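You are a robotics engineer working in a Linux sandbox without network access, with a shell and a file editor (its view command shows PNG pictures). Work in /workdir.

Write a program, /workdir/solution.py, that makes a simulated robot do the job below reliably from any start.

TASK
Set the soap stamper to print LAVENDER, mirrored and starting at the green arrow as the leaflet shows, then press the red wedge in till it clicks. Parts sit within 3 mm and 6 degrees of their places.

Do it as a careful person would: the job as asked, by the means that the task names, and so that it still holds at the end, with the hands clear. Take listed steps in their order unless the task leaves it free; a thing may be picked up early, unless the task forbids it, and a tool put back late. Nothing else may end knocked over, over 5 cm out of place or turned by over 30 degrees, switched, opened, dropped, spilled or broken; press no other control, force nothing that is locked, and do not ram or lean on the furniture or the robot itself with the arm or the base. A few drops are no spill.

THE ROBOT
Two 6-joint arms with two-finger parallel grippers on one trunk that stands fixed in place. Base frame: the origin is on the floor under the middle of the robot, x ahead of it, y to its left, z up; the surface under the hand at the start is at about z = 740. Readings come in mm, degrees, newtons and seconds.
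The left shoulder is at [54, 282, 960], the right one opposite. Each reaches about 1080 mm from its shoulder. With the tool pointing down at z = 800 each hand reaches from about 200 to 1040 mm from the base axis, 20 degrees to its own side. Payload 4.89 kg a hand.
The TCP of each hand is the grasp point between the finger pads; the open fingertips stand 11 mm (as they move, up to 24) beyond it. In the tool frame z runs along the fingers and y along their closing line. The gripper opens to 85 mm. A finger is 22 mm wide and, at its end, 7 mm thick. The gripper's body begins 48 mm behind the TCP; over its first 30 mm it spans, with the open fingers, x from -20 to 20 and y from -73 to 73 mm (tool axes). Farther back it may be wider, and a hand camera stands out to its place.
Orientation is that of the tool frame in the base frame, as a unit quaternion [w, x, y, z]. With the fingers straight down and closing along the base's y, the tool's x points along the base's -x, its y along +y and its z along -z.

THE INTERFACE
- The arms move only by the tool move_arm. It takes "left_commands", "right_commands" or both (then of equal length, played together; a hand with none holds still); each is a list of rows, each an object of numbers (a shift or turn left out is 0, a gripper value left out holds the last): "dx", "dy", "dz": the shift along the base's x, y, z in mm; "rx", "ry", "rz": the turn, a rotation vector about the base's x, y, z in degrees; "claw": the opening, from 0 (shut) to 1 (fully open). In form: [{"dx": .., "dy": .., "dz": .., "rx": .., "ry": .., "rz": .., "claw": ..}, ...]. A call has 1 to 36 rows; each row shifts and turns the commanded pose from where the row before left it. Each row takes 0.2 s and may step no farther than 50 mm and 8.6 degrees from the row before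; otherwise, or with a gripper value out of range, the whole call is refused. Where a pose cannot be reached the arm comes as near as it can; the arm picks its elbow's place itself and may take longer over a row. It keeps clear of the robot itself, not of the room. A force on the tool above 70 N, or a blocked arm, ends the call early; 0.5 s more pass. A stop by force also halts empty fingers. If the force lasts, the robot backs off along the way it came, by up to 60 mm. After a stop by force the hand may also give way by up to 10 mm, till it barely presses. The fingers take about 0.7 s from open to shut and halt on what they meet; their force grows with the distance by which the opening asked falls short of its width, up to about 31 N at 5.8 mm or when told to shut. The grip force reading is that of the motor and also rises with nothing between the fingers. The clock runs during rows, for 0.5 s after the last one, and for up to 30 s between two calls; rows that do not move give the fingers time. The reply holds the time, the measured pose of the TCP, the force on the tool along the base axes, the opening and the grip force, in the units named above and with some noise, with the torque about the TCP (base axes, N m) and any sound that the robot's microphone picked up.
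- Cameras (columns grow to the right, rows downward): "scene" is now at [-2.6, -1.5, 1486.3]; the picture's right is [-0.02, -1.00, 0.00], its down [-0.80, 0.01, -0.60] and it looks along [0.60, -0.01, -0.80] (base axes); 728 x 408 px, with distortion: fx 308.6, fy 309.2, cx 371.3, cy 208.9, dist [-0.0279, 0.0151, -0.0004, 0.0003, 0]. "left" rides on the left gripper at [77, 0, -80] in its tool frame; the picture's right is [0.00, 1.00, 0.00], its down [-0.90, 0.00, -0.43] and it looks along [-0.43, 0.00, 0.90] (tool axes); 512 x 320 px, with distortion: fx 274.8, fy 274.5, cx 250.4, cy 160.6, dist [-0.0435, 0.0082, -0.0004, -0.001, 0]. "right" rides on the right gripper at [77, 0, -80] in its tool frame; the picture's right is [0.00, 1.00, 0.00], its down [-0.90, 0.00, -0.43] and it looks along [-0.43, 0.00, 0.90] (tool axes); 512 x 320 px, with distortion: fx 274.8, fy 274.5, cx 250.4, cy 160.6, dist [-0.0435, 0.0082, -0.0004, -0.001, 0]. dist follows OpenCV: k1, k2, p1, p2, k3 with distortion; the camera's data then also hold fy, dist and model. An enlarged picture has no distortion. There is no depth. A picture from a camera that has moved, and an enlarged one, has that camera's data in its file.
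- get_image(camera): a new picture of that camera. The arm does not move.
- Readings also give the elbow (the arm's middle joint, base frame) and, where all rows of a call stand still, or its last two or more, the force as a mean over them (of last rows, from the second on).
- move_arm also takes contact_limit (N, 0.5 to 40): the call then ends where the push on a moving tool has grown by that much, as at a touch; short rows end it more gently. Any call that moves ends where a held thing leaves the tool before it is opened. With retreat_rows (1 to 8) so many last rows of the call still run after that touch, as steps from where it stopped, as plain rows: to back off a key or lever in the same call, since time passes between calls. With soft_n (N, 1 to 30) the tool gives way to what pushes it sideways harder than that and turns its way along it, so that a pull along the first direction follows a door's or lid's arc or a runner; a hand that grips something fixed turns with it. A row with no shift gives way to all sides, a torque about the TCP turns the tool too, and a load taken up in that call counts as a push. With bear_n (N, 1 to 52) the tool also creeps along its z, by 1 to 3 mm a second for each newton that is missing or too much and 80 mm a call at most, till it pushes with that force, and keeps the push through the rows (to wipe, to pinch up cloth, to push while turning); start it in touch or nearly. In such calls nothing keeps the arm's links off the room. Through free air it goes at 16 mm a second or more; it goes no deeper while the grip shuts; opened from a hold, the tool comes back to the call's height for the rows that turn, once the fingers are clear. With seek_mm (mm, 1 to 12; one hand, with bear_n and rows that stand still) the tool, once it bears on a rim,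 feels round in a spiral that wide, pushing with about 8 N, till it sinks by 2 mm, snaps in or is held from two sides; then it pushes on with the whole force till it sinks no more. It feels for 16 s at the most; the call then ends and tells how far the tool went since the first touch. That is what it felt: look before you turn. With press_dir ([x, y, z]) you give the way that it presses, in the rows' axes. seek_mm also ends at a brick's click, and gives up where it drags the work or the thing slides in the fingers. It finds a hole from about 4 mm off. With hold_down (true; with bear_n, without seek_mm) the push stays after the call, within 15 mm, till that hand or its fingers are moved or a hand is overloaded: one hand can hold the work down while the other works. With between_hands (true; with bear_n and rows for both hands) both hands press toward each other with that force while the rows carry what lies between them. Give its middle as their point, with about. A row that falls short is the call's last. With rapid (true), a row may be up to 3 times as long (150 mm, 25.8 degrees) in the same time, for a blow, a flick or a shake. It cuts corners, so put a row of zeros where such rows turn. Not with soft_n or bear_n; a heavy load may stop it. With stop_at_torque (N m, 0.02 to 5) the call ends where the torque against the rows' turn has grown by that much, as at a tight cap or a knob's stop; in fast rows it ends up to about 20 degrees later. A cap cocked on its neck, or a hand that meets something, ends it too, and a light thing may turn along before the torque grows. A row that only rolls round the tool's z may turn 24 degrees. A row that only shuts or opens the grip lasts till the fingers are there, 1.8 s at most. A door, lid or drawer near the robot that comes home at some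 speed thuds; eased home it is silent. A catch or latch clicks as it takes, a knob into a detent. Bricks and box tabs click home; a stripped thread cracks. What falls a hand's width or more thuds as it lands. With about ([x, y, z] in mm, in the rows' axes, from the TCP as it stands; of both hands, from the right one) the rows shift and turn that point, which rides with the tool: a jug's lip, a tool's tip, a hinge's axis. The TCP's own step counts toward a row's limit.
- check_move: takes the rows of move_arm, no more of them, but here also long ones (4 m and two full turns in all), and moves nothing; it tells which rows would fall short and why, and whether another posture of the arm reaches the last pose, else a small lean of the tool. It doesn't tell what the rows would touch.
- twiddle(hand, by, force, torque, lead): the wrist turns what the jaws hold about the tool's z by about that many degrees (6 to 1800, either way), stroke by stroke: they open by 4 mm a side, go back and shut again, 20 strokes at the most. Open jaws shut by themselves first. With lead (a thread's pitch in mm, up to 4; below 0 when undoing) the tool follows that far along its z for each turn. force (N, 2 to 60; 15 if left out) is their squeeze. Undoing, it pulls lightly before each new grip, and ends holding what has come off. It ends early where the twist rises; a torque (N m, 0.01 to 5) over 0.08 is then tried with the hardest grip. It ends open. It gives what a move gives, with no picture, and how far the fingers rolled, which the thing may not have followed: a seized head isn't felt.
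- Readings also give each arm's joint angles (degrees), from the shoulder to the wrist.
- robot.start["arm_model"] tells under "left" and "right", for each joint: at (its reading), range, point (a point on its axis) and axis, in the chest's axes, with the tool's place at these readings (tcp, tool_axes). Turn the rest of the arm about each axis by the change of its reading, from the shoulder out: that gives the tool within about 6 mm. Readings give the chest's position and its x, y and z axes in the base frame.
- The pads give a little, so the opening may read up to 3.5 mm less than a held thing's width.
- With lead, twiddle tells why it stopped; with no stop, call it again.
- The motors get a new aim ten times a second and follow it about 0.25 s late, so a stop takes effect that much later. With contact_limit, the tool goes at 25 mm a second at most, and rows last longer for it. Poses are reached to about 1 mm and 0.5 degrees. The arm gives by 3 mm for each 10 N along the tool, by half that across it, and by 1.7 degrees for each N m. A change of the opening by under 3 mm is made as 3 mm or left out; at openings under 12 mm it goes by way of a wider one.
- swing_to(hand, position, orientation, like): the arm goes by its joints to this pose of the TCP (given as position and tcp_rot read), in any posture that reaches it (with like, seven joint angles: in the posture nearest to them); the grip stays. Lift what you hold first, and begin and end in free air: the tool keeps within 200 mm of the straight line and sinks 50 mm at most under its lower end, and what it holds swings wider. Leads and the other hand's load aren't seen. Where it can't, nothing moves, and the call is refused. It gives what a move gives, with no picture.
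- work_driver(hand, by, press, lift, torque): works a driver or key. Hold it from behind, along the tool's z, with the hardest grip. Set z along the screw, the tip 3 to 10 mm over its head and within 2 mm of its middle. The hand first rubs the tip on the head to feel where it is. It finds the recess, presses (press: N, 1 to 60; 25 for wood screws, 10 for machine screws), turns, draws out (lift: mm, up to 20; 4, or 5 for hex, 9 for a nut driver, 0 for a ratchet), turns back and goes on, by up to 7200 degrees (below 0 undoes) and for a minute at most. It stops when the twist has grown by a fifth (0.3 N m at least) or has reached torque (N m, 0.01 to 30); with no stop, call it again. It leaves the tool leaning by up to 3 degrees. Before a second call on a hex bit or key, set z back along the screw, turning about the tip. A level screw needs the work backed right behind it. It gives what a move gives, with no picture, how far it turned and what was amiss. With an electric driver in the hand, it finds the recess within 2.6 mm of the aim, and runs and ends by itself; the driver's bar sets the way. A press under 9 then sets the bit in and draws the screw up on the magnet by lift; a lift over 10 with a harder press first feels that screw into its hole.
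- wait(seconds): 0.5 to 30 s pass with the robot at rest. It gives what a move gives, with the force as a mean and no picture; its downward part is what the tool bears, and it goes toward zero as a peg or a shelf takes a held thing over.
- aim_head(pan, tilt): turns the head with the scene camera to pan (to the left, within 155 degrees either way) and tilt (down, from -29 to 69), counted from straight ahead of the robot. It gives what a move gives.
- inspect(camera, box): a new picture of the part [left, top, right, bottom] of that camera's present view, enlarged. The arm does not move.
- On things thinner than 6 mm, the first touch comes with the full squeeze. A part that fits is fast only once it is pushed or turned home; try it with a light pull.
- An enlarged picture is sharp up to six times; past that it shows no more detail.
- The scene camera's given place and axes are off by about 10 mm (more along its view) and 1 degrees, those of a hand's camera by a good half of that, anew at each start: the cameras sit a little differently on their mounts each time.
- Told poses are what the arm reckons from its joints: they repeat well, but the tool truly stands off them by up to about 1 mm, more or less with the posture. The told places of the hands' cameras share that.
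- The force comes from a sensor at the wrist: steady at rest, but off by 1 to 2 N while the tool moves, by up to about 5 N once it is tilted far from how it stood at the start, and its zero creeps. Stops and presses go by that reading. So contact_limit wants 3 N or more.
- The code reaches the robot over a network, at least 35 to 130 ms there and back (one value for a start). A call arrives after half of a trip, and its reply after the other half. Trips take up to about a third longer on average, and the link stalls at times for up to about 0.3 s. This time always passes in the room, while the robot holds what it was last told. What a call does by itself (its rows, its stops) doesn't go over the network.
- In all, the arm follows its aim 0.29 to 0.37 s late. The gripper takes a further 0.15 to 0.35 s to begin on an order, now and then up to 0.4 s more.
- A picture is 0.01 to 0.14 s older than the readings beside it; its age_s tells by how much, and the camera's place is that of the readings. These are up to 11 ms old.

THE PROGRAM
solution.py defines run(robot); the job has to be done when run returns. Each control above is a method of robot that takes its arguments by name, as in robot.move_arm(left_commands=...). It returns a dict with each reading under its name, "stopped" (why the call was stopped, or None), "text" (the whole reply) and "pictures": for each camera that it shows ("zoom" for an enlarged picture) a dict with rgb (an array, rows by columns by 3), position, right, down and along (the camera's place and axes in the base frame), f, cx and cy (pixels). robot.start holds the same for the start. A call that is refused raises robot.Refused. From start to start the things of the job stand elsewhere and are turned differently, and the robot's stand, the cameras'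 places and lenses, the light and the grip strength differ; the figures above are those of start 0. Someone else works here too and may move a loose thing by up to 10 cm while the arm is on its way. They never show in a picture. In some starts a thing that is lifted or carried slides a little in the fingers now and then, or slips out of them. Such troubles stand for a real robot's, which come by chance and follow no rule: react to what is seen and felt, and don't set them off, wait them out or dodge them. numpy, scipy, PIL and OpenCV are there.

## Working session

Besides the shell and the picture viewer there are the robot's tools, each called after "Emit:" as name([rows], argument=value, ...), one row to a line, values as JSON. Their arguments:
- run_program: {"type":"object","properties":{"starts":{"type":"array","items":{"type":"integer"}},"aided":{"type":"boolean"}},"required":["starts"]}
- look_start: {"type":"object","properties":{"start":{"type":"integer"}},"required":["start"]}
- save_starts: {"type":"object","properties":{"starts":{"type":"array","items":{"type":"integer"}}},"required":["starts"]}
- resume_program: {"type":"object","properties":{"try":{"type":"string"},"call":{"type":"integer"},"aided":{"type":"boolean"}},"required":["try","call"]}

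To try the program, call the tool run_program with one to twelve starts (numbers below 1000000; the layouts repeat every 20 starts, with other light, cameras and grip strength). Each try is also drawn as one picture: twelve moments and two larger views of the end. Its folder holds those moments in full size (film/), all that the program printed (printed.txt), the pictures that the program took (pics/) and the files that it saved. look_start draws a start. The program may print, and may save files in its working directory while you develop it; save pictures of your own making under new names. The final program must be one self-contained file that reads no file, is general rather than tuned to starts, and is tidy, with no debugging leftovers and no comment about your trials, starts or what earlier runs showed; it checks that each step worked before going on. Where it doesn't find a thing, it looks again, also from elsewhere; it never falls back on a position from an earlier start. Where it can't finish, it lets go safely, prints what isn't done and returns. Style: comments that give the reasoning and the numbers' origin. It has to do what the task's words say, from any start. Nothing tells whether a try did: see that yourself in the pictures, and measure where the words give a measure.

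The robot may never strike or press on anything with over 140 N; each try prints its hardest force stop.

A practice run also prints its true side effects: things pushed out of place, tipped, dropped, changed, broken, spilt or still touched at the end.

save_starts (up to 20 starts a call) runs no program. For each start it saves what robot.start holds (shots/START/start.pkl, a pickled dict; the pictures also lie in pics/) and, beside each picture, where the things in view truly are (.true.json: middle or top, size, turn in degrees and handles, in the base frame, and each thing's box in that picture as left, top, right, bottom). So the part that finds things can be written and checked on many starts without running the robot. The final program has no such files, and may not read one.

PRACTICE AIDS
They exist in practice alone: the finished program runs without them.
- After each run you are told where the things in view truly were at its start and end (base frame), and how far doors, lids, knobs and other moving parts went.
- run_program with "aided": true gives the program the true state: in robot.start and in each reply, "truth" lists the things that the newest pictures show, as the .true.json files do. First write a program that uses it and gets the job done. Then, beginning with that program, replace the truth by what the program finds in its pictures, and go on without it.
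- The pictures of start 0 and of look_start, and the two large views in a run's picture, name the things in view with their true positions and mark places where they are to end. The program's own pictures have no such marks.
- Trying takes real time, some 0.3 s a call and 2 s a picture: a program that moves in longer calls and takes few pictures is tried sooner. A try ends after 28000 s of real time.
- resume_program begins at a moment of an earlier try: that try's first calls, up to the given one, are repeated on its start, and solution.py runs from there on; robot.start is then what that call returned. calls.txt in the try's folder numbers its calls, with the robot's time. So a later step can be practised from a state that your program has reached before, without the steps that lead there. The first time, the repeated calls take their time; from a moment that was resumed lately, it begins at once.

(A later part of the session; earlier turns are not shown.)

View /tmp/o.png

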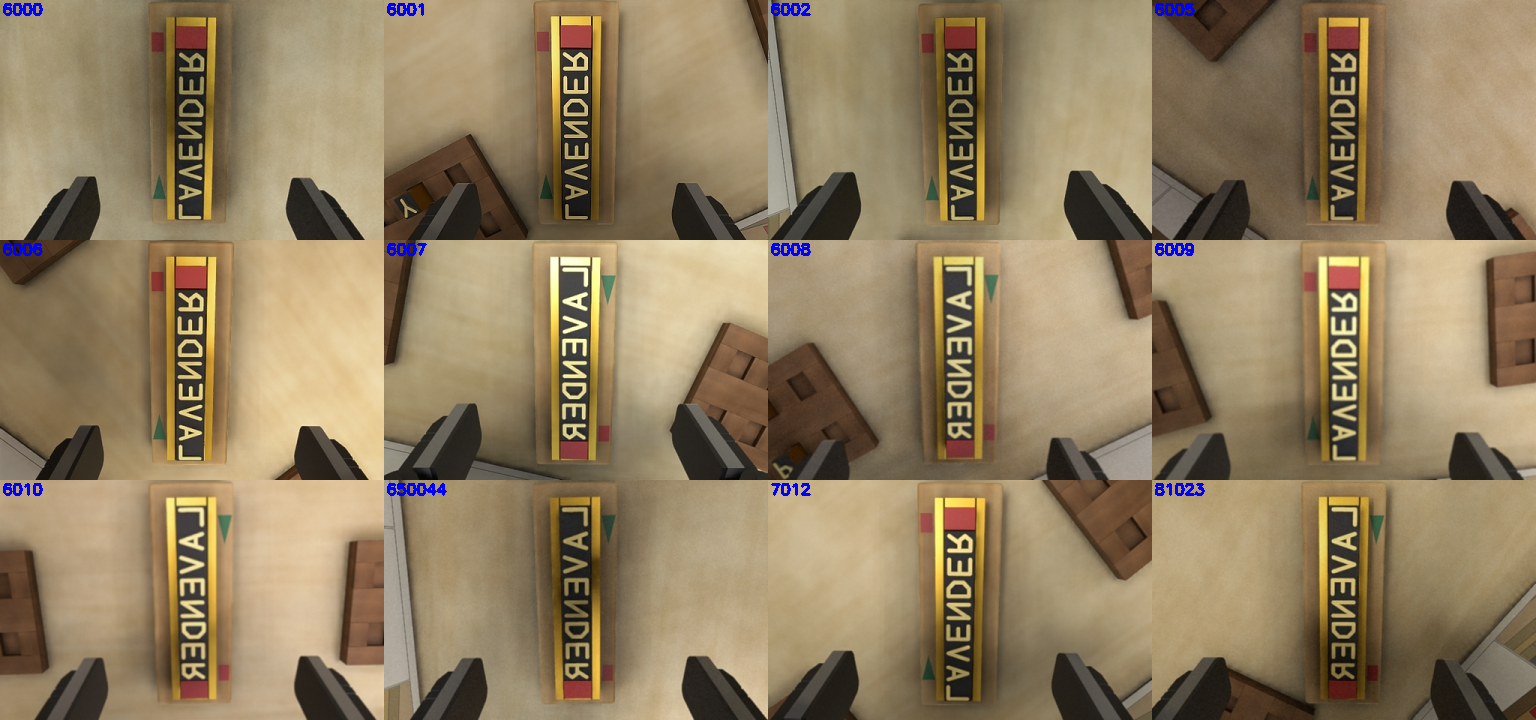

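Emit:
run_program(starts=[6011,6013,6014,6015,6016,6017,6018,6019,92003,92004,92012,92027])

```text
start 6011: the program ran to its end; ended at 545 s after 279 calls; force stops 0; side effects: none; picture: runs/041_start6011/film.png
truly, at the start (base frame, mm): stamper block middle [586.0, -24.0, 763.0], turned 31.0 degrees; letter l block middle [592.0, 158.0, 761.0], turned -92.0 degrees; letter a block middle [646.0, 236.0, 761.0], turned -92.0 degrees; letter v block middle [578.0, -167.0, 761.0], turned -88.0 degrees; letter e block middle [594.0, 238.0, 761.0], turned -92.0 degrees; letter n block middle [630.0, -165.0, 761.0], turned -88.0 degrees; letter d block middle [645.0, 196.0, 761.0], turned -92.0 degrees; letter e block middle [644.0, 156.0, 761.0], turned -92.0 degrees; letter r block middle [633.0, -245.0, 761.0], turned -88.0 degrees; red wedge middle [581.0, -247.0, 759.0], turned -88.0 degrees; letter p block middle [632.0, -205.0, 761.0], turned -88.0 degrees; letter y block middle [580.0, -207.0, 761.0], turned -88.0 degrees; right type case middle [606.0, -206.0, 746.0], turned -88.0 degrees; stamp leaflet middle [845.0, -88.0, 873.0], turned -88.0 degrees; letter f block middle [593.0, 198.0, 761.0], turned -92.0 degrees; left type case middle [619.0, 197.0, 746.0], turned -92.0 degrees
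truly, at the end (base frame, mm): stamper block middle [586.0, -24.0, 763.0], turned 31.0 degrees; letter l block middle [637.0, 8.0, 789.0], turned 31.0 degrees; letter a block middle [625.0, -1.0, 789.0], turned 31.0 degrees; letter v block middle [612.0, -8.0, 789.0], turned 31.0 degrees; letter e block middle [599.0, -16.0, 789.0], turned 31.0 degrees; letter n block middle [586.0, -24.0, 789.0], turned 31.0 degrees; letter d block middle [573.0, -32.0, 789.0], turned 31.0 degrees; letter e block middle [561.0, -40.0, 789.0], turned 31.0 degrees; letter r block middle [548.0, -47.0, 789.0], turned 31.0 degrees; red wedge middle [534.0, -55.0, 788.0], turned 31.0 degrees; letter y block middle [580.0, -207.0, 761.0], turned -88.0 degrees; letter f block middle [593.0, 198.0, 761.0], turned -92.0 degrees; right type case middle [606.0, -206.0, 746.0], turned -88.0 degrees; letter p block middle [632.0, -205.0, 761.0], turned -88.0 degrees; left type case middle [619.0, 197.0, 746.0], turned -92.0 degrees
The left case holds L E A E D F
The right case holds V Y N P R wedge
L is set
A is set
V is set
E is set
N is set
D is set
E is set
R is set
wedge is set
Done: the line reads LAVENDER, and the wedge has clicked

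start 6013: the program ran to its end; ended at 522 s after 279 calls; force stops 0; side effects: none; picture: runs/041_start6013/film.png
truly, at the start (base frame, mm): stamper block middle [567.0, -19.0, 763.0], turned 134.0 degrees; letter l block middle [528.0, 155.0, 761.0], turned -95.0 degrees; letter a block middle [587.0, 230.0, 761.0], turned -95.0 degrees; letter v block middle [545.0, -162.0, 761.0], turned -85.0 degrees; letter e block middle [535.0, 235.0, 761.0], turned -95.0 degrees; letter n block middle [597.0, -158.0, 761.0], turned -85.0 degrees; letter d block middle [583.0, 190.0, 761.0], turned -95.0 degrees; letter e block middle [579.0, 150.0, 761.0], turned -95.0 degrees; letter r block middle [604.0, -237.0, 761.0], turned -85.0 degrees; red wedge middle [552.0, -242.0, 759.0], turned -85.0 degrees; letter y block middle [549.0, -202.0, 761.0], turned -85.0 degrees; letter p block middle [601.0, -198.0, 761.0], turned -85.0 degrees; right type case middle [575.0, -200.0, 746.0], turned -85.0 degrees; letter f block middle [531.0, 195.0, 761.0], turned -95.0 degrees; left type case middle [557.0, 192.0, 746.0], turned -95.0 degrees; stamp leaflet middle [834.0, 40.0, 873.0], turned -84.0 degrees
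truly, at the end (base frame, mm): stamper block middle [566.0, -19.0, 763.0], turned 135.0 degrees; letter l block middle [524.0, 24.0, 789.0], turned 135.0 degrees; letter a block middle [534.0, 13.0, 789.0], turned 135.0 degrees; letter v block middle [545.0, 3.0, 789.0], turned 135.0 degrees; letter e block middle [587.0, -40.0, 789.0], turned 135.0 degrees; letter n block middle [566.0, -18.0, 789.0], turned 135.0 degrees; letter d block middle [577.0, -29.0, 789.0], turned 135.0 degrees; letter e block middle [556.0, -8.0, 789.0], turned 135.0 degrees; letter r block middle [598.0, -51.0, 789.0], turned 135.0 degrees; red wedge middle [609.0, -62.0, 788.0], turned 135.0 degrees; letter y block middle [549.0, -202.0, 761.0], turned -85.0 degrees; letter f block middle [531.0, 195.0, 761.0], turned -95.0 degrees; right type case middle [575.0, -200.0, 746.0], turned -85.0 degrees; letter p block middle [601.0, -198.0, 761.0], turned -85.0 degrees; left type case middle [557.0, 192.0, 746.0], turned -95.0 degrees
The left case holds L A D E F E
The right case holds Y V N P R wedge
L is set
A is set
V is set
E is set
N is set
D is set
E is set
R is set
wedge is set
Done: the line reads LAVENDER, and the wedge has clicked

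start 6014: the program ran to its end; ended at 523 s after 279 calls; force stops 0; side effects: none; picture: runs/041_start6014/film.png
truly, at the start (base frame, mm): stamper block middle [636.0, -1.0, 763.0], turned 180.0 degrees; letter l block middle [639.0, 152.0, 761.0], turned -94.0 degrees; letter a block middle [697.0, 228.0, 761.0], turned -94.0 degrees; letter v block middle [650.0, -167.0, 761.0], turned -92.0 degrees; letter e block middle [645.0, 232.0, 761.0], turned -94.0 degrees; letter n block middle [702.0, -168.0, 761.0], turned -92.0 degrees; letter d block middle [694.0, 188.0, 761.0], turned -94.0 degrees; letter e block middle [691.0, 148.0, 761.0], turned -94.0 degrees; letter r block middle [699.0, -248.0, 761.0], turned -92.0 degrees; red wedge middle [647.0, -247.0, 759.0], turned -92.0 degrees; letter y block middle [649.0, -207.0, 761.0], turned -92.0 degrees; letter p block middle [701.0, -208.0, 761.0], turned -92.0 degrees; right type case middle [675.0, -208.0, 746.0], turned -92.0 degrees; letter f block middle [642.0, 192.0, 761.0], turned -94.0 degrees; stamp leaflet middle [903.0, -47.0, 873.0], turned -88.0 degrees; left type case middle [668.0, 190.0, 746.0], turned -94.0 degrees
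truly, at the end (base frame, mm): stamper block middle [636.0, -1.0, 763.0], turned 180.0 degrees; letter l block middle [576.0, 0.0, 789.0], turned 180.0 degrees; letter a block middle [591.0, 0.0, 789.0], turned 180.0 degrees; letter v block middle [606.0, -1.0, 789.0], turned 180.0 degrees; letter e block middle [621.0, -1.0, 789.0], turned 180.0 degrees; letter n block middle [636.0, -1.0, 789.0], turned 180.0 degrees; letter d block middle [651.0, -1.0, 789.0], turned 180.0 degrees; letter e block middle [666.0, -1.0, 789.0], turned 180.0 degrees; letter r block middle [681.0, -1.0, 789.0], turned 180.0 degrees; red wedge middle [697.0, -1.0, 788.0], turned 179.0 degrees; letter y block middle [649.0, -207.0, 761.0], turned -92.0 degrees; letter f block middle [642.0, 192.0, 761.0], turned -94.0 degrees; right type case middle [675.0, -208.0, 746.0], turned -92.0 degrees; left type case middle [668.0, 190.0, 746.0], turned -94.0 degrees; letter p block middle [701.0, -208.0, 761.0], turned -92.0 degrees
The left case holds F D A E L E
The right case holds Y N R P V wedge
L is set
A is set
V is set
E is set
N is set
D is set
E is set
R is set
wedge is set
Done: the line reads LAVENDER, and the wedge has clicked

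start 6015: the program ran to its end; ended at 508 s after 281 calls; force stops 0; side effects: none; picture: runs/041_start6015/film.png
truly, at the start (base frame, mm): stamper block middle [550.0, 14.0, 763.0], turned -82.0 degrees; letter l block middle [536.0, 155.0, 761.0], turned -90.0 degrees; letter a block middle [588.0, 235.0, 761.0], turned -90.0 degrees; letter v block middle [544.0, -160.0, 761.0], turned -105.0 degrees; letter e block middle [536.0, 235.0, 761.0], turned -90.0 degrees; letter n block middle [594.0, -173.0, 761.0], turned -105.0 degrees; letter d block middle [588.0, 195.0, 761.0], turned -90.0 degrees; letter e block middle [588.0, 155.0, 761.0], turned -90.0 degrees; letter r block middle [573.0, -250.0, 761.0], turned -105.0 degrees; red wedge middle [523.0, -237.0, 759.0], turned -105.0 degrees; letter p block middle [584.0, -212.0, 761.0], turned -105.0 degrees; letter y block middle [534.0, -198.0, 761.0], turned -105.0 degrees; right type case middle [559.0, -205.0, 746.0], turned -105.0 degrees; letter f block middle [536.0, 195.0, 761.0], turned -90.0 degrees; stamp leaflet middle [839.0, 3.0, 873.0], turned -98.0 degrees; left type case middle [562.0, 195.0, 746.0], turned -90.0 degrees
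truly, at the end (base frame, mm): stamper block middle [550.0, 14.0, 763.0], turned -82.0 degrees; letter l block middle [558.0, -46.0, 789.0], turned -82.0 degrees; letter a block middle [556.0, -31.0, 789.0], turned -82.0 degrees; letter v block middle [554.0, -16.0, 789.0], turned -82.0 degrees; letter e block middle [552.0, -1.0, 789.0], turned -82.0 degrees; letter n block middle [550.0, 14.0, 789.0], turned -82.0 degrees; letter d block middle [547.0, 28.0, 789.0], turned -82.0 degrees; letter e block middle [546.0, 43.0, 789.0], turned -82.0 degrees; letter r block middle [544.0, 58.0, 789.0], turned -82.0 degrees; red wedge middle [541.0, 74.0, 788.0], turned -82.0 degrees; letter y block middle [534.0, -198.0, 761.0], turned -105.0 degrees; letter f block middle [536.0, 195.0, 761.0], turned -90.0 degrees; letter p block middle [584.0, -212.0, 761.0], turned -105.0 degrees; right type case middle [559.0, -205.0, 746.0], turned -105.0 degrees; left type case middle [562.0, 195.0, 746.0], turned -90.0 degrees
The left case holds E D E F L A
The right case holds P V R Y N wedge
L is set
A is set
V is set
E is set
N is set
D is set
E is set
R is set
wedge is set
Done: the line reads LAVENDER, and the wedge has clicked

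start 6016: the program ran to its end; ended at 521 s after 283 calls; force stops 0; side effects: none; picture: runs/041_start6016/film.png
truly, at the start (base frame, mm): stamper block middle [530.0, -15.0, 763.0], turned -95.0 degrees; letter l block middle [526.0, 156.0, 761.0], turned -92.0 degrees; letter a block middle [581.0, 234.0, 761.0], turned -92.0 degrees; letter v block middle [550.0, -165.0, 761.0], turned -91.0 degrees; letter e block middle [529.0, 236.0, 761.0], turned -92.0 degrees; letter n block middle [602.0, -166.0, 761.0], turned -91.0 degrees; letter d block middle [579.0, 194.0, 761.0], turned -92.0 degrees; letter e block middle [578.0, 154.0, 761.0], turned -92.0 degrees; letter r block middle [601.0, -246.0, 761.0], turned -91.0 degrees; red wedge middle [549.0, -245.0, 759.0], turned -91.0 degrees; letter y block middle [549.0, -205.0, 761.0], turned -91.0 degrees; letter p block middle [601.0, -206.0, 761.0], turned -91.0 degrees; right type case middle [575.0, -205.0, 746.0], turned -91.0 degrees; stamp leaflet middle [811.0, 95.0, 873.0], turned -101.0 degrees; letter f block middle [527.0, 196.0, 761.0], turned -92.0 degrees; left type case middle [553.0, 195.0, 746.0], turned -92.0 degrees
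truly, at the end (base frame, mm): stamper block middle [530.0, -15.0, 763.0], turned -95.0 degrees; letter l block middle [525.0, -76.0, 789.0], turned -95.0 degrees; letter a block middle [527.0, -61.0, 789.0], turned -95.0 degrees; letter v block middle [528.0, -46.0, 789.0], turned -95.0 degrees; letter e block middle [529.0, -31.0, 789.0], turned -95.0 degrees; letter n block middle [530.0, -16.0, 789.0], turned -95.0 degrees; letter d block middle [532.0, -1.0, 789.0], turned -95.0 degrees; letter e block middle [533.0, 14.0, 789.0], turned -95.0 degrees; letter r block middle [535.0, 29.0, 789.0], turned -95.0 degrees; red wedge middle [536.0, 45.0, 788.0], turned -96.0 degrees; letter y block middle [549.0, -205.0, 761.0], turned -91.0 degrees; letter f block middle [527.0, 196.0, 761.0], turned -92.0 degrees; letter p block middle [601.0, -206.0, 761.0], turned -91.0 degrees; left type case middle [553.0, 195.0, 746.0], turned -92.0 degrees; right type case middle [575.0, -205.0, 746.0], turned -91.0 degrees
The left case holds D E L E A F
The right case holds Y V R P N wedge
L is set
A is set
V is set
E is set
N is set
D is set
E is set
R is set
wedge is set
Done: the line reads LAVENDER, and the wedge has clicked

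start 6017: the program ran to its end; ended at 536 s after 279 calls; force stops 0; side effects: none; picture: runs/041_start6017/film.png
truly, at the start (base frame, mm): stamper block middle [578.0, 3.0, 763.0], turned 47.0 degrees; letter l block middle [540.0, 154.0, 761.0], turned -95.0 degrees; letter a block middle [598.0, 229.0, 761.0], turned -95.0 degrees; letter v block middle [537.0, -173.0, 761.0], turned -79.0 degrees; letter e block middle [547.0, 234.0, 761.0], turned -95.0 degrees; letter n block middle [588.0, -163.0, 761.0], turned -79.0 degrees; letter d block middle [595.0, 189.0, 761.0], turned -95.0 degrees; letter e block middle [591.0, 149.0, 761.0], turned -95.0 degrees; letter r block middle [603.0, -242.0, 761.0], turned -79.0 degrees; red wedge middle [552.0, -252.0, 759.0], turned -79.0 degrees; letter f block middle [543.0, 194.0, 761.0], turned -95.0 degrees; left type case middle [569.0, 191.0, 746.0], turned -95.0 degrees; letter y block middle [544.0, -212.0, 761.0], turned -79.0 degrees; letter p block middle [596.0, -203.0, 761.0], turned -79.0 degrees; right type case middle [570.0, -208.0, 746.0], turned -79.0 degrees; stamp leaflet middle [838.0, -88.0, 873.0], turned -87.0 degrees
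truly, at the end (base frame, mm): stamper block middle [578.0, 3.0, 763.0], turned 47.0 degrees; letter l block middle [619.0, 47.0, 789.0], turned 47.0 degrees; letter a block middle [609.0, 36.0, 789.0], turned 47.0 degrees; letter v block middle [598.0, 25.0, 789.0], turned 47.0 degrees; letter e block middle [588.0, 14.0, 789.0], turned 47.0 degrees; letter n block middle [578.0, 3.0, 789.0], turned 47.0 degrees; letter d block middle [568.0, -8.0, 789.0], turned 47.0 degrees; letter e block middle [558.0, -19.0, 789.0], turned 47.0 degrees; letter r block middle [547.0, -30.0, 789.0], turned 46.0 degrees; red wedge middle [536.0, -41.0, 788.0], turned 46.0 degrees; letter y block middle [544.0, -212.0, 761.0], turned -79.0 degrees; letter f block middle [543.0, 194.0, 761.0], turned -95.0 degrees; right type case middle [570.0, -208.0, 746.0], turned -79.0 degrees; letter p block middle [596.0, -203.0, 761.0], turned -79.0 degrees; left type case middle [569.0, 191.0, 746.0], turned -95.0 degrees
The left case holds E L A F D E
The right case holds N Y R V P wedge
L is set
A is set
V is set
E is set
N is set
D is set
E is set
R is set
wedge is set
Done: the line reads LAVENDER, and the wedge has clicked

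start 6018: the program ran to its end; ended at 504 s after 279 calls; force stops 0; side effects: none; picture: runs/041_start6018/film.png
truly, at the start (base frame, mm): stamper block middle [583.0, 43.0, 763.0], turned -165.0 degrees; letter l block middle [595.0, 205.0, 761.0], turned -96.0 degrees; letter a block middle [655.0, 279.0, 761.0], turned -96.0 degrees; letter v block middle [585.0, -120.0, 761.0], turned -84.0 degrees; letter e block middle [603.0, 284.0, 761.0], turned -96.0 degrees; letter n block middle [637.0, -114.0, 761.0], turned -84.0 degrees; letter d block middle [651.0, 239.0, 761.0], turned -96.0 degrees; letter e block middle [647.0, 199.0, 761.0], turned -96.0 degrees; letter r block middle [645.0, -194.0, 761.0], turned -84.0 degrees; red wedge middle [593.0, -199.0, 759.0], turned -84.0 degrees; letter y block middle [589.0, -159.0, 761.0], turned -84.0 degrees; letter p block middle [641.0, -154.0, 761.0], turned -84.0 degrees; right type case middle [615.0, -157.0, 746.0], turned -84.0 degrees; letter f block middle [599.0, 244.0, 761.0], turned -96.0 degrees; left type case middle [625.0, 242.0, 746.0], turned -96.0 degrees; stamp leaflet middle [842.0, 89.0, 873.0], turned -88.0 degrees
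truly, at the end (base frame, mm): stamper block middle [583.0, 42.0, 763.0], turned -165.0 degrees; letter l block middle [525.0, 27.0, 789.0], turned -165.0 degrees; letter a block middle [540.0, 30.0, 789.0], turned -165.0 degrees; letter v block middle [554.0, 35.0, 789.0], turned -165.0 degrees; letter e block middle [612.0, 51.0, 789.0], turned -165.0 degrees; letter n block middle [583.0, 43.0, 789.0], turned -165.0 degrees; letter d block middle [597.0, 47.0, 789.0], turned -165.0 degrees; letter e block middle [568.0, 39.0, 789.0], turned -165.0 degrees; letter r block middle [626.0, 55.0, 789.0], turned -164.0 degrees; red wedge middle [641.0, 58.0, 788.0], turned -165.0 degrees; letter f block middle [599.0, 244.0, 761.0], turned -96.0 degrees; left type case middle [625.0, 242.0, 746.0], turned -96.0 degrees; letter y block middle [589.0, -159.0, 761.0], turned -84.0 degrees; right type case middle [615.0, -157.0, 746.0], turned -84.0 degrees; letter p block middle [641.0, -154.0, 761.0], turned -84.0 degrees
The left case holds D E F E A L
The right case holds N V P Y R wedge
L is set
A is set
V is set
E is set
N is set
D is set
E is set
R is set
wedge is set
Done: the line reads LAVENDER, and the wedge has clicked

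start 6019: the program ran to its end; ended at 523 s after 277 calls; force stops 0; side effects: none; picture: runs/041_start6019/film.png
truly, at the start (base frame, mm): stamper block middle [568.0, -7.0, 763.0], turned -56.0 degrees; letter l block middle [537.0, 149.0, 761.0], turned -91.0 degrees; letter a block middle [591.0, 228.0, 761.0], turned -91.0 degrees; letter v block middle [526.0, -160.0, 761.0], turned -89.0 degrees; letter e block middle [539.0, 229.0, 761.0], turned -91.0 degrees; letter n block middle [578.0, -160.0, 761.0], turned -89.0 degrees; letter d block middle [590.0, 188.0, 761.0], turned -91.0 degrees; letter e block middle [589.0, 148.0, 761.0], turned -91.0 degrees; letter r block middle [579.0, -240.0, 761.0], turned -89.0 degrees; red wedge middle [527.0, -240.0, 759.0], turned -89.0 degrees; letter y block middle [526.0, -200.0, 761.0], turned -89.0 degrees; letter p block middle [578.0, -200.0, 761.0], turned -89.0 degrees; letter f block middle [538.0, 189.0, 761.0], turned -91.0 degrees; right type case middle [552.0, -200.0, 746.0], turned -89.0 degrees; left type case middle [564.0, 189.0, 746.0], turned -91.0 degrees; stamp leaflet middle [811.0, 81.0, 873.0], turned -80.0 degrees
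truly, at the end (base frame, mm): stamper block middle [568.0, -7.0, 763.0], turned -56.0 degrees; letter l block middle [602.0, -57.0, 789.0], turned -56.0 degrees; letter a block middle [594.0, -44.0, 789.0], turned -56.0 degrees; letter v block middle [585.0, -32.0, 789.0], turned -56.0 degrees; letter e block middle [577.0, -19.0, 789.0], turned -56.0 degrees; letter n block middle [568.0, -7.0, 789.0], turned -56.0 degrees; letter d block middle [560.0, 6.0, 789.0], turned -56.0 degrees; letter e block middle [552.0, 18.0, 789.0], turned -56.0 degrees; letter r block middle [544.0, 31.0, 789.0], turned -56.0 degrees; red wedge middle [535.0, 44.0, 788.0], turned -55.0 degrees; letter y block middle [526.0, -200.0, 761.0], turned -89.0 degrees; letter f block middle [538.0, 189.0, 761.0], turned -91.0 degrees; letter p block middle [578.0, -200.0, 761.0], turned -89.0 degrees; right type case middle [552.0, -200.0, 746.0], turned -89.0 degrees; left type case middle [564.0, 189.0, 746.0], turned -91.0 degrees
The left case holds D L E E A F
The right case holds V P R Y N wedge
L is set
A is set
V is set
E is set
N is set
D is set
E is set
R is set
wedge is set
Done: the line reads LAVENDER, and the wedge has clicked

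start 92003: the program ran to its end; ended at 539 s after 280 calls; force stops 0; side effects: none; picture: runs/041_start92003/film.png
truly, at the start (base frame, mm): stamper block middle [570.0, -30.0, 763.0], turned 122.0 degrees; letter l block middle [533.0, 148.0, 761.0], turned -83.0 degrees; letter a block middle [574.0, 234.0, 761.0], turned -83.0 degrees; letter v block middle [529.0, -171.0, 761.0], turned -85.0 degrees; letter e block middle [523.0, 227.0, 761.0], turned -83.0 degrees; letter n block middle [580.0, -166.0, 761.0], turned -85.0 degrees; letter d block middle [579.0, 194.0, 761.0], turned -83.0 degrees; letter e block middle [584.0, 154.0, 761.0], turned -83.0 degrees; letter r block middle [587.0, -246.0, 761.0], turned -85.0 degrees; red wedge middle [536.0, -250.0, 759.0], turned -85.0 degrees; letter y block middle [532.0, -211.0, 761.0], turned -85.0 degrees; letter p block middle [584.0, -206.0, 761.0], turned -85.0 degrees; right type case middle [558.0, -208.0, 746.0], turned -85.0 degrees; stamp leaflet middle [790.0, -65.0, 873.0], turned -95.0 degrees; letter f block middle [528.0, 188.0, 761.0], turned -83.0 degrees; left type case middle [553.0, 191.0, 746.0], turned -83.0 degrees
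truly, at the end (base frame, mm): stamper block middle [570.0, -30.0, 763.0], turned 122.0 degrees; letter l block middle [538.0, 21.0, 789.0], turned 122.0 degrees; letter a block middle [546.0, 9.0, 789.0], turned 122.0 degrees; letter v block middle [554.0, -4.0, 789.0], turned 122.0 degrees; letter e block middle [585.0, -55.0, 789.0], turned 122.0 degrees; letter n block middle [570.0, -30.0, 789.0], turned 122.0 degrees; letter d block middle [577.0, -42.0, 789.0], turned 122.0 degrees; letter e block middle [562.0, -17.0, 789.0], turned 122.0 degrees; letter r block middle [594.0, -68.0, 789.0], turned 122.0 degrees; red wedge middle [602.0, -81.0, 788.0], turned 122.0 degrees; letter y block middle [532.0, -211.0, 761.0], turned -85.0 degrees; letter f block middle [528.0, 188.0, 761.0], turned -83.0 degrees; letter p block middle [584.0, -206.0, 761.0], turned -85.0 degrees; right type case middle [558.0, -208.0, 746.0], turned -85.0 degrees; left type case middle [553.0, 191.0, 746.0], turned -83.0 degrees
The left case holds D E L F A E
The right case holds Y V P R N wedge
L is set
A is set
V is set
E is set
N is set
D is set
E is set
R is set
wedge is set
Done: the line reads LAVENDER, and the wedge has clicked

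start 92004: the program ran to its end; ended at 526 s after 277 calls; force stops 0; side effects: none; picture: runs/041_start92004/film.png
truly, at the start (base frame, mm): stamper block middle [595.0, -106.0, 763.0], turned -85.0 degrees; letter l block middle [588.0, 51.0, 761.0], turned -77.0 degrees; letter a block middle [621.0, 141.0, 761.0], turned -77.0 degrees; letter v block middle [599.0, -256.0, 761.0], turned -92.0 degrees; letter e block middle [570.0, 129.0, 761.0], turned -77.0 degrees; letter n block middle [650.0, -258.0, 761.0], turned -92.0 degrees; letter d block middle [630.0, 102.0, 761.0], turned -77.0 degrees; letter e block middle [639.0, 63.0, 761.0], turned -77.0 degrees; letter r block middle [648.0, -338.0, 761.0], turned -92.0 degrees; red wedge middle [596.0, -336.0, 759.0], turned -92.0 degrees; letter p block middle [649.0, -298.0, 761.0], turned -92.0 degrees; letter y block middle [597.0, -296.0, 761.0], turned -92.0 degrees; letter f block middle [579.0, 90.0, 761.0], turned -77.0 degrees; right type case middle [623.0, -297.0, 746.0], turned -92.0 degrees; left type case middle [604.0, 96.0, 746.0], turned -77.0 degrees; stamp leaflet middle [838.0, -82.0, 873.0], turned -87.0 degrees
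truly, at the end (base frame, mm): stamper block middle [595.0, -106.0, 763.0], turned -85.0 degrees; letter l block middle [600.0, -166.0, 789.0], turned -85.0 degrees; letter a block middle [598.0, -152.0, 789.0], turned -85.0 degrees; letter v block middle [597.0, -137.0, 789.0], turned -85.0 degrees; letter e block middle [596.0, -122.0, 789.0], turned -85.0 degrees; letter n block middle [595.0, -107.0, 789.0], turned -85.0 degrees; letter d block middle [593.0, -92.0, 789.0], turned -85.0 degrees; letter e block middle [592.0, -77.0, 789.0], turned -85.0 degrees; letter r block middle [591.0, -62.0, 789.0], turned -85.0 degrees; red wedge middle [590.0, -46.0, 788.0], turned -84.0 degrees; letter y block middle [597.0, -296.0, 761.0], turned -92.0 degrees; right type case middle [623.0, -297.0, 746.0], turned -92.0 degrees; letter p block middle [649.0, -298.0, 761.0], turned -92.0 degrees; letter f block middle [579.0, 90.0, 761.0], turned -77.0 degrees; left type case middle [604.0, 96.0, 746.0], turned -77.0 degrees
The left case holds F E E L D A
The right case holds V Y P N R wedge
L is set
A is set
V is set
E is set
N is set
D is set
E is set
R is set
wedge is set
Done: the line reads LAVENDER, and the wedge has clicked

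start 92012: the program ran to its end; ended at 518 s after 277 calls; force stops 0; side effects: none; picture: runs/041_start92012/film.png
truly, at the start (base frame, mm): stamper block middle [543.0, -36.0, 763.0], turned -38.0 degrees; letter l block middle [535.0, 105.0, 761.0], turned -87.0 degrees; letter a block middle [582.0, 188.0, 761.0], turned -87.0 degrees; letter v block middle [546.0, -214.0, 761.0], turned -93.0 degrees; letter e block middle [530.0, 185.0, 761.0], turned -87.0 degrees; letter n block middle [598.0, -216.0, 761.0], turned -93.0 degrees; letter d block middle [584.0, 148.0, 761.0], turned -87.0 degrees; letter e block middle [587.0, 108.0, 761.0], turned -87.0 degrees; letter r block middle [594.0, -296.0, 761.0], turned -93.0 degrees; red wedge middle [542.0, -294.0, 759.0], turned -93.0 degrees; letter p block middle [596.0, -256.0, 761.0], turned -93.0 degrees; letter y block middle [544.0, -254.0, 761.0], turned -93.0 degrees; right type case middle [570.0, -255.0, 746.0], turned -93.0 degrees; stamp leaflet middle [821.0, -48.0, 873.0], turned -85.0 degrees; letter f block middle [532.0, 145.0, 761.0], turned -87.0 degrees; left type case middle [558.0, 146.0, 746.0], turned -87.0 degrees
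truly, at the end (base frame, mm): stamper block middle [543.0, -36.0, 763.0], turned -38.0 degrees; letter l block middle [590.0, -74.0, 789.0], turned -38.0 degrees; letter a block middle [579.0, -64.0, 789.0], turned -38.0 degrees; letter v block middle [567.0, -55.0, 789.0], turned -38.0 degrees; letter e block middle [520.0, -18.0, 789.0], turned -38.0 degrees; letter n block middle [544.0, -36.0, 789.0], turned -38.0 degrees; letter d block middle [532.0, -27.0, 789.0], turned -38.0 degrees; letter e block middle [555.0, -46.0, 789.0], turned -38.0 degrees; letter r block middle [508.0, -8.0, 789.0], turned -38.0 degrees; red wedge middle [496.0, 2.0, 788.0], turned -38.0 degrees; letter y block middle [544.0, -254.0, 761.0], turned -93.0 degrees; letter p block middle [596.0, -256.0, 761.0], turned -93.0 degrees; right type case middle [570.0, -255.0, 746.0], turned -93.0 degrees; letter f block middle [533.0, 145.0, 761.0], turned -87.0 degrees; left type case middle [559.0, 146.0, 746.0], turned -87.0 degrees
The left case holds L D F A E E
The right case holds N V P R Y wedge
L is set
A is set
V is set
E is set
N is set
D is set
E is set
R is set
wedge is set
Done: the line reads LAVENDER, and the wedge has clicked

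start 92027: the program ran to its end; ended at 677 s after 329 calls; force stops 0; side effects: none; picture: runs/041_start92027/film.png
truly, at the start (base frame, mm): stamper block middle [565.0, -36.0, 763.0], turned -164.0 degrees; letter l block middle [529.0, 103.0, 761.0], turned -95.0 degrees; letter a block middle [588.0, 178.0, 761.0], turned -95.0 degrees; letter v block middle [536.0, -215.0, 761.0], turned -90.0 degrees; letter e block middle [537.0, 183.0, 761.0], turned -95.0 degrees; letter n block middle [588.0, -215.0, 761.0], turned -90.0 degrees; letter d block middle [585.0, 138.0, 761.0], turned -95.0 degrees; letter e block middle [581.0, 99.0, 761.0], turned -95.0 degrees; letter r block middle [588.0, -295.0, 761.0], turned -90.0 degrees; red wedge middle [536.0, -295.0, 759.0], turned -90.0 degrees; letter p block middle [588.0, -255.0, 761.0], turned -90.0 degrees; letter y block middle [536.0, -255.0, 761.0], turned -90.0 degrees; right type case middle [562.0, -255.0, 746.0], turned -90.0 degrees; stamp leaflet middle [782.0, -62.0, 873.0], turned -88.0 degrees; letter f block middle [533.0, 143.0, 761.0], turned -95.0 degrees; left type case middle [559.0, 141.0, 746.0], turned -95.0 degrees
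truly, at the end (base frame, mm): stamper block middle [565.0, -36.0, 763.0], turned -164.0 degrees; letter l block middle [507.0, -52.0, 789.0], turned -164.0 degrees; letter a block middle [521.0, -49.0, 789.0], turned -164.0 degrees; letter v block middle [535.0, -44.0, 789.0], turned -164.0 degrees; letter e block middle [550.0, -41.0, 789.0], turned -164.0 degrees; letter n block middle [564.0, -36.0, 789.0], turned -164.0 degrees; letter d block middle [579.0, -32.0, 789.0], turned -164.0 degrees; letter e block middle [593.0, -28.0, 789.0], turned -164.0 degrees; letter r block middle [608.0, -24.0, 789.0], turned -164.0 degrees; red wedge middle [623.0, -19.0, 788.0], turned -164.0 degrees; letter y block middle [536.0, -255.0, 761.0], turned -90.0 degrees; letter p block middle [588.0, -255.0, 761.0], turned -90.0 degrees; right type case middle [562.0, -255.0, 746.0], turned -90.0 degrees; letter f block middle [533.0, 143.0, 761.0], turned -95.0 degrees; left type case middle [559.0, 141.0, 746.0], turned -95.0 degrees
The left case holds D F L A E E
The right case holds V Y N P R wedge
L is set
A is set
V is set
E is set
N is set
D is set
E is set
R is set
Trouble: the block slipped out of the right hand
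wedge is set
Done: the line reads LAVENDER, and the wedge has clicked
```

```bash
cd /workdir && cmp solution.py /tmp/solution_v4.py && echo same && python3 -m py_compile solution.py && wc -l solution.py && python3 dev/leaflet.py runs/041_* ; ls runs | tail -15; grep -nE "open\(|truth|pickle|imwrite|np\.load|np\.save" solution.py
```

```text
same
1604 solution.py
041_start6011 0.02; 041_start6013 0.02; 041_start6014 0.01; 041_start6015 0.13; 041_start6016 0.03; 041_start6017 0.02; 041_start6018 0.02; 041_start6019 0.01; 041_start92003 0.02; 041_start92004 0.02; 041_start92012 0.02; 041_start92027 0.03
040_start650044
040_start7012
040_start81023
041_start6011
041_start6013
041_start6014
041_start6015
041_start6016
041_start6017
041_start6018
041_start6019
041_start92003
041_start92004
041_start92012
041_start92027
```

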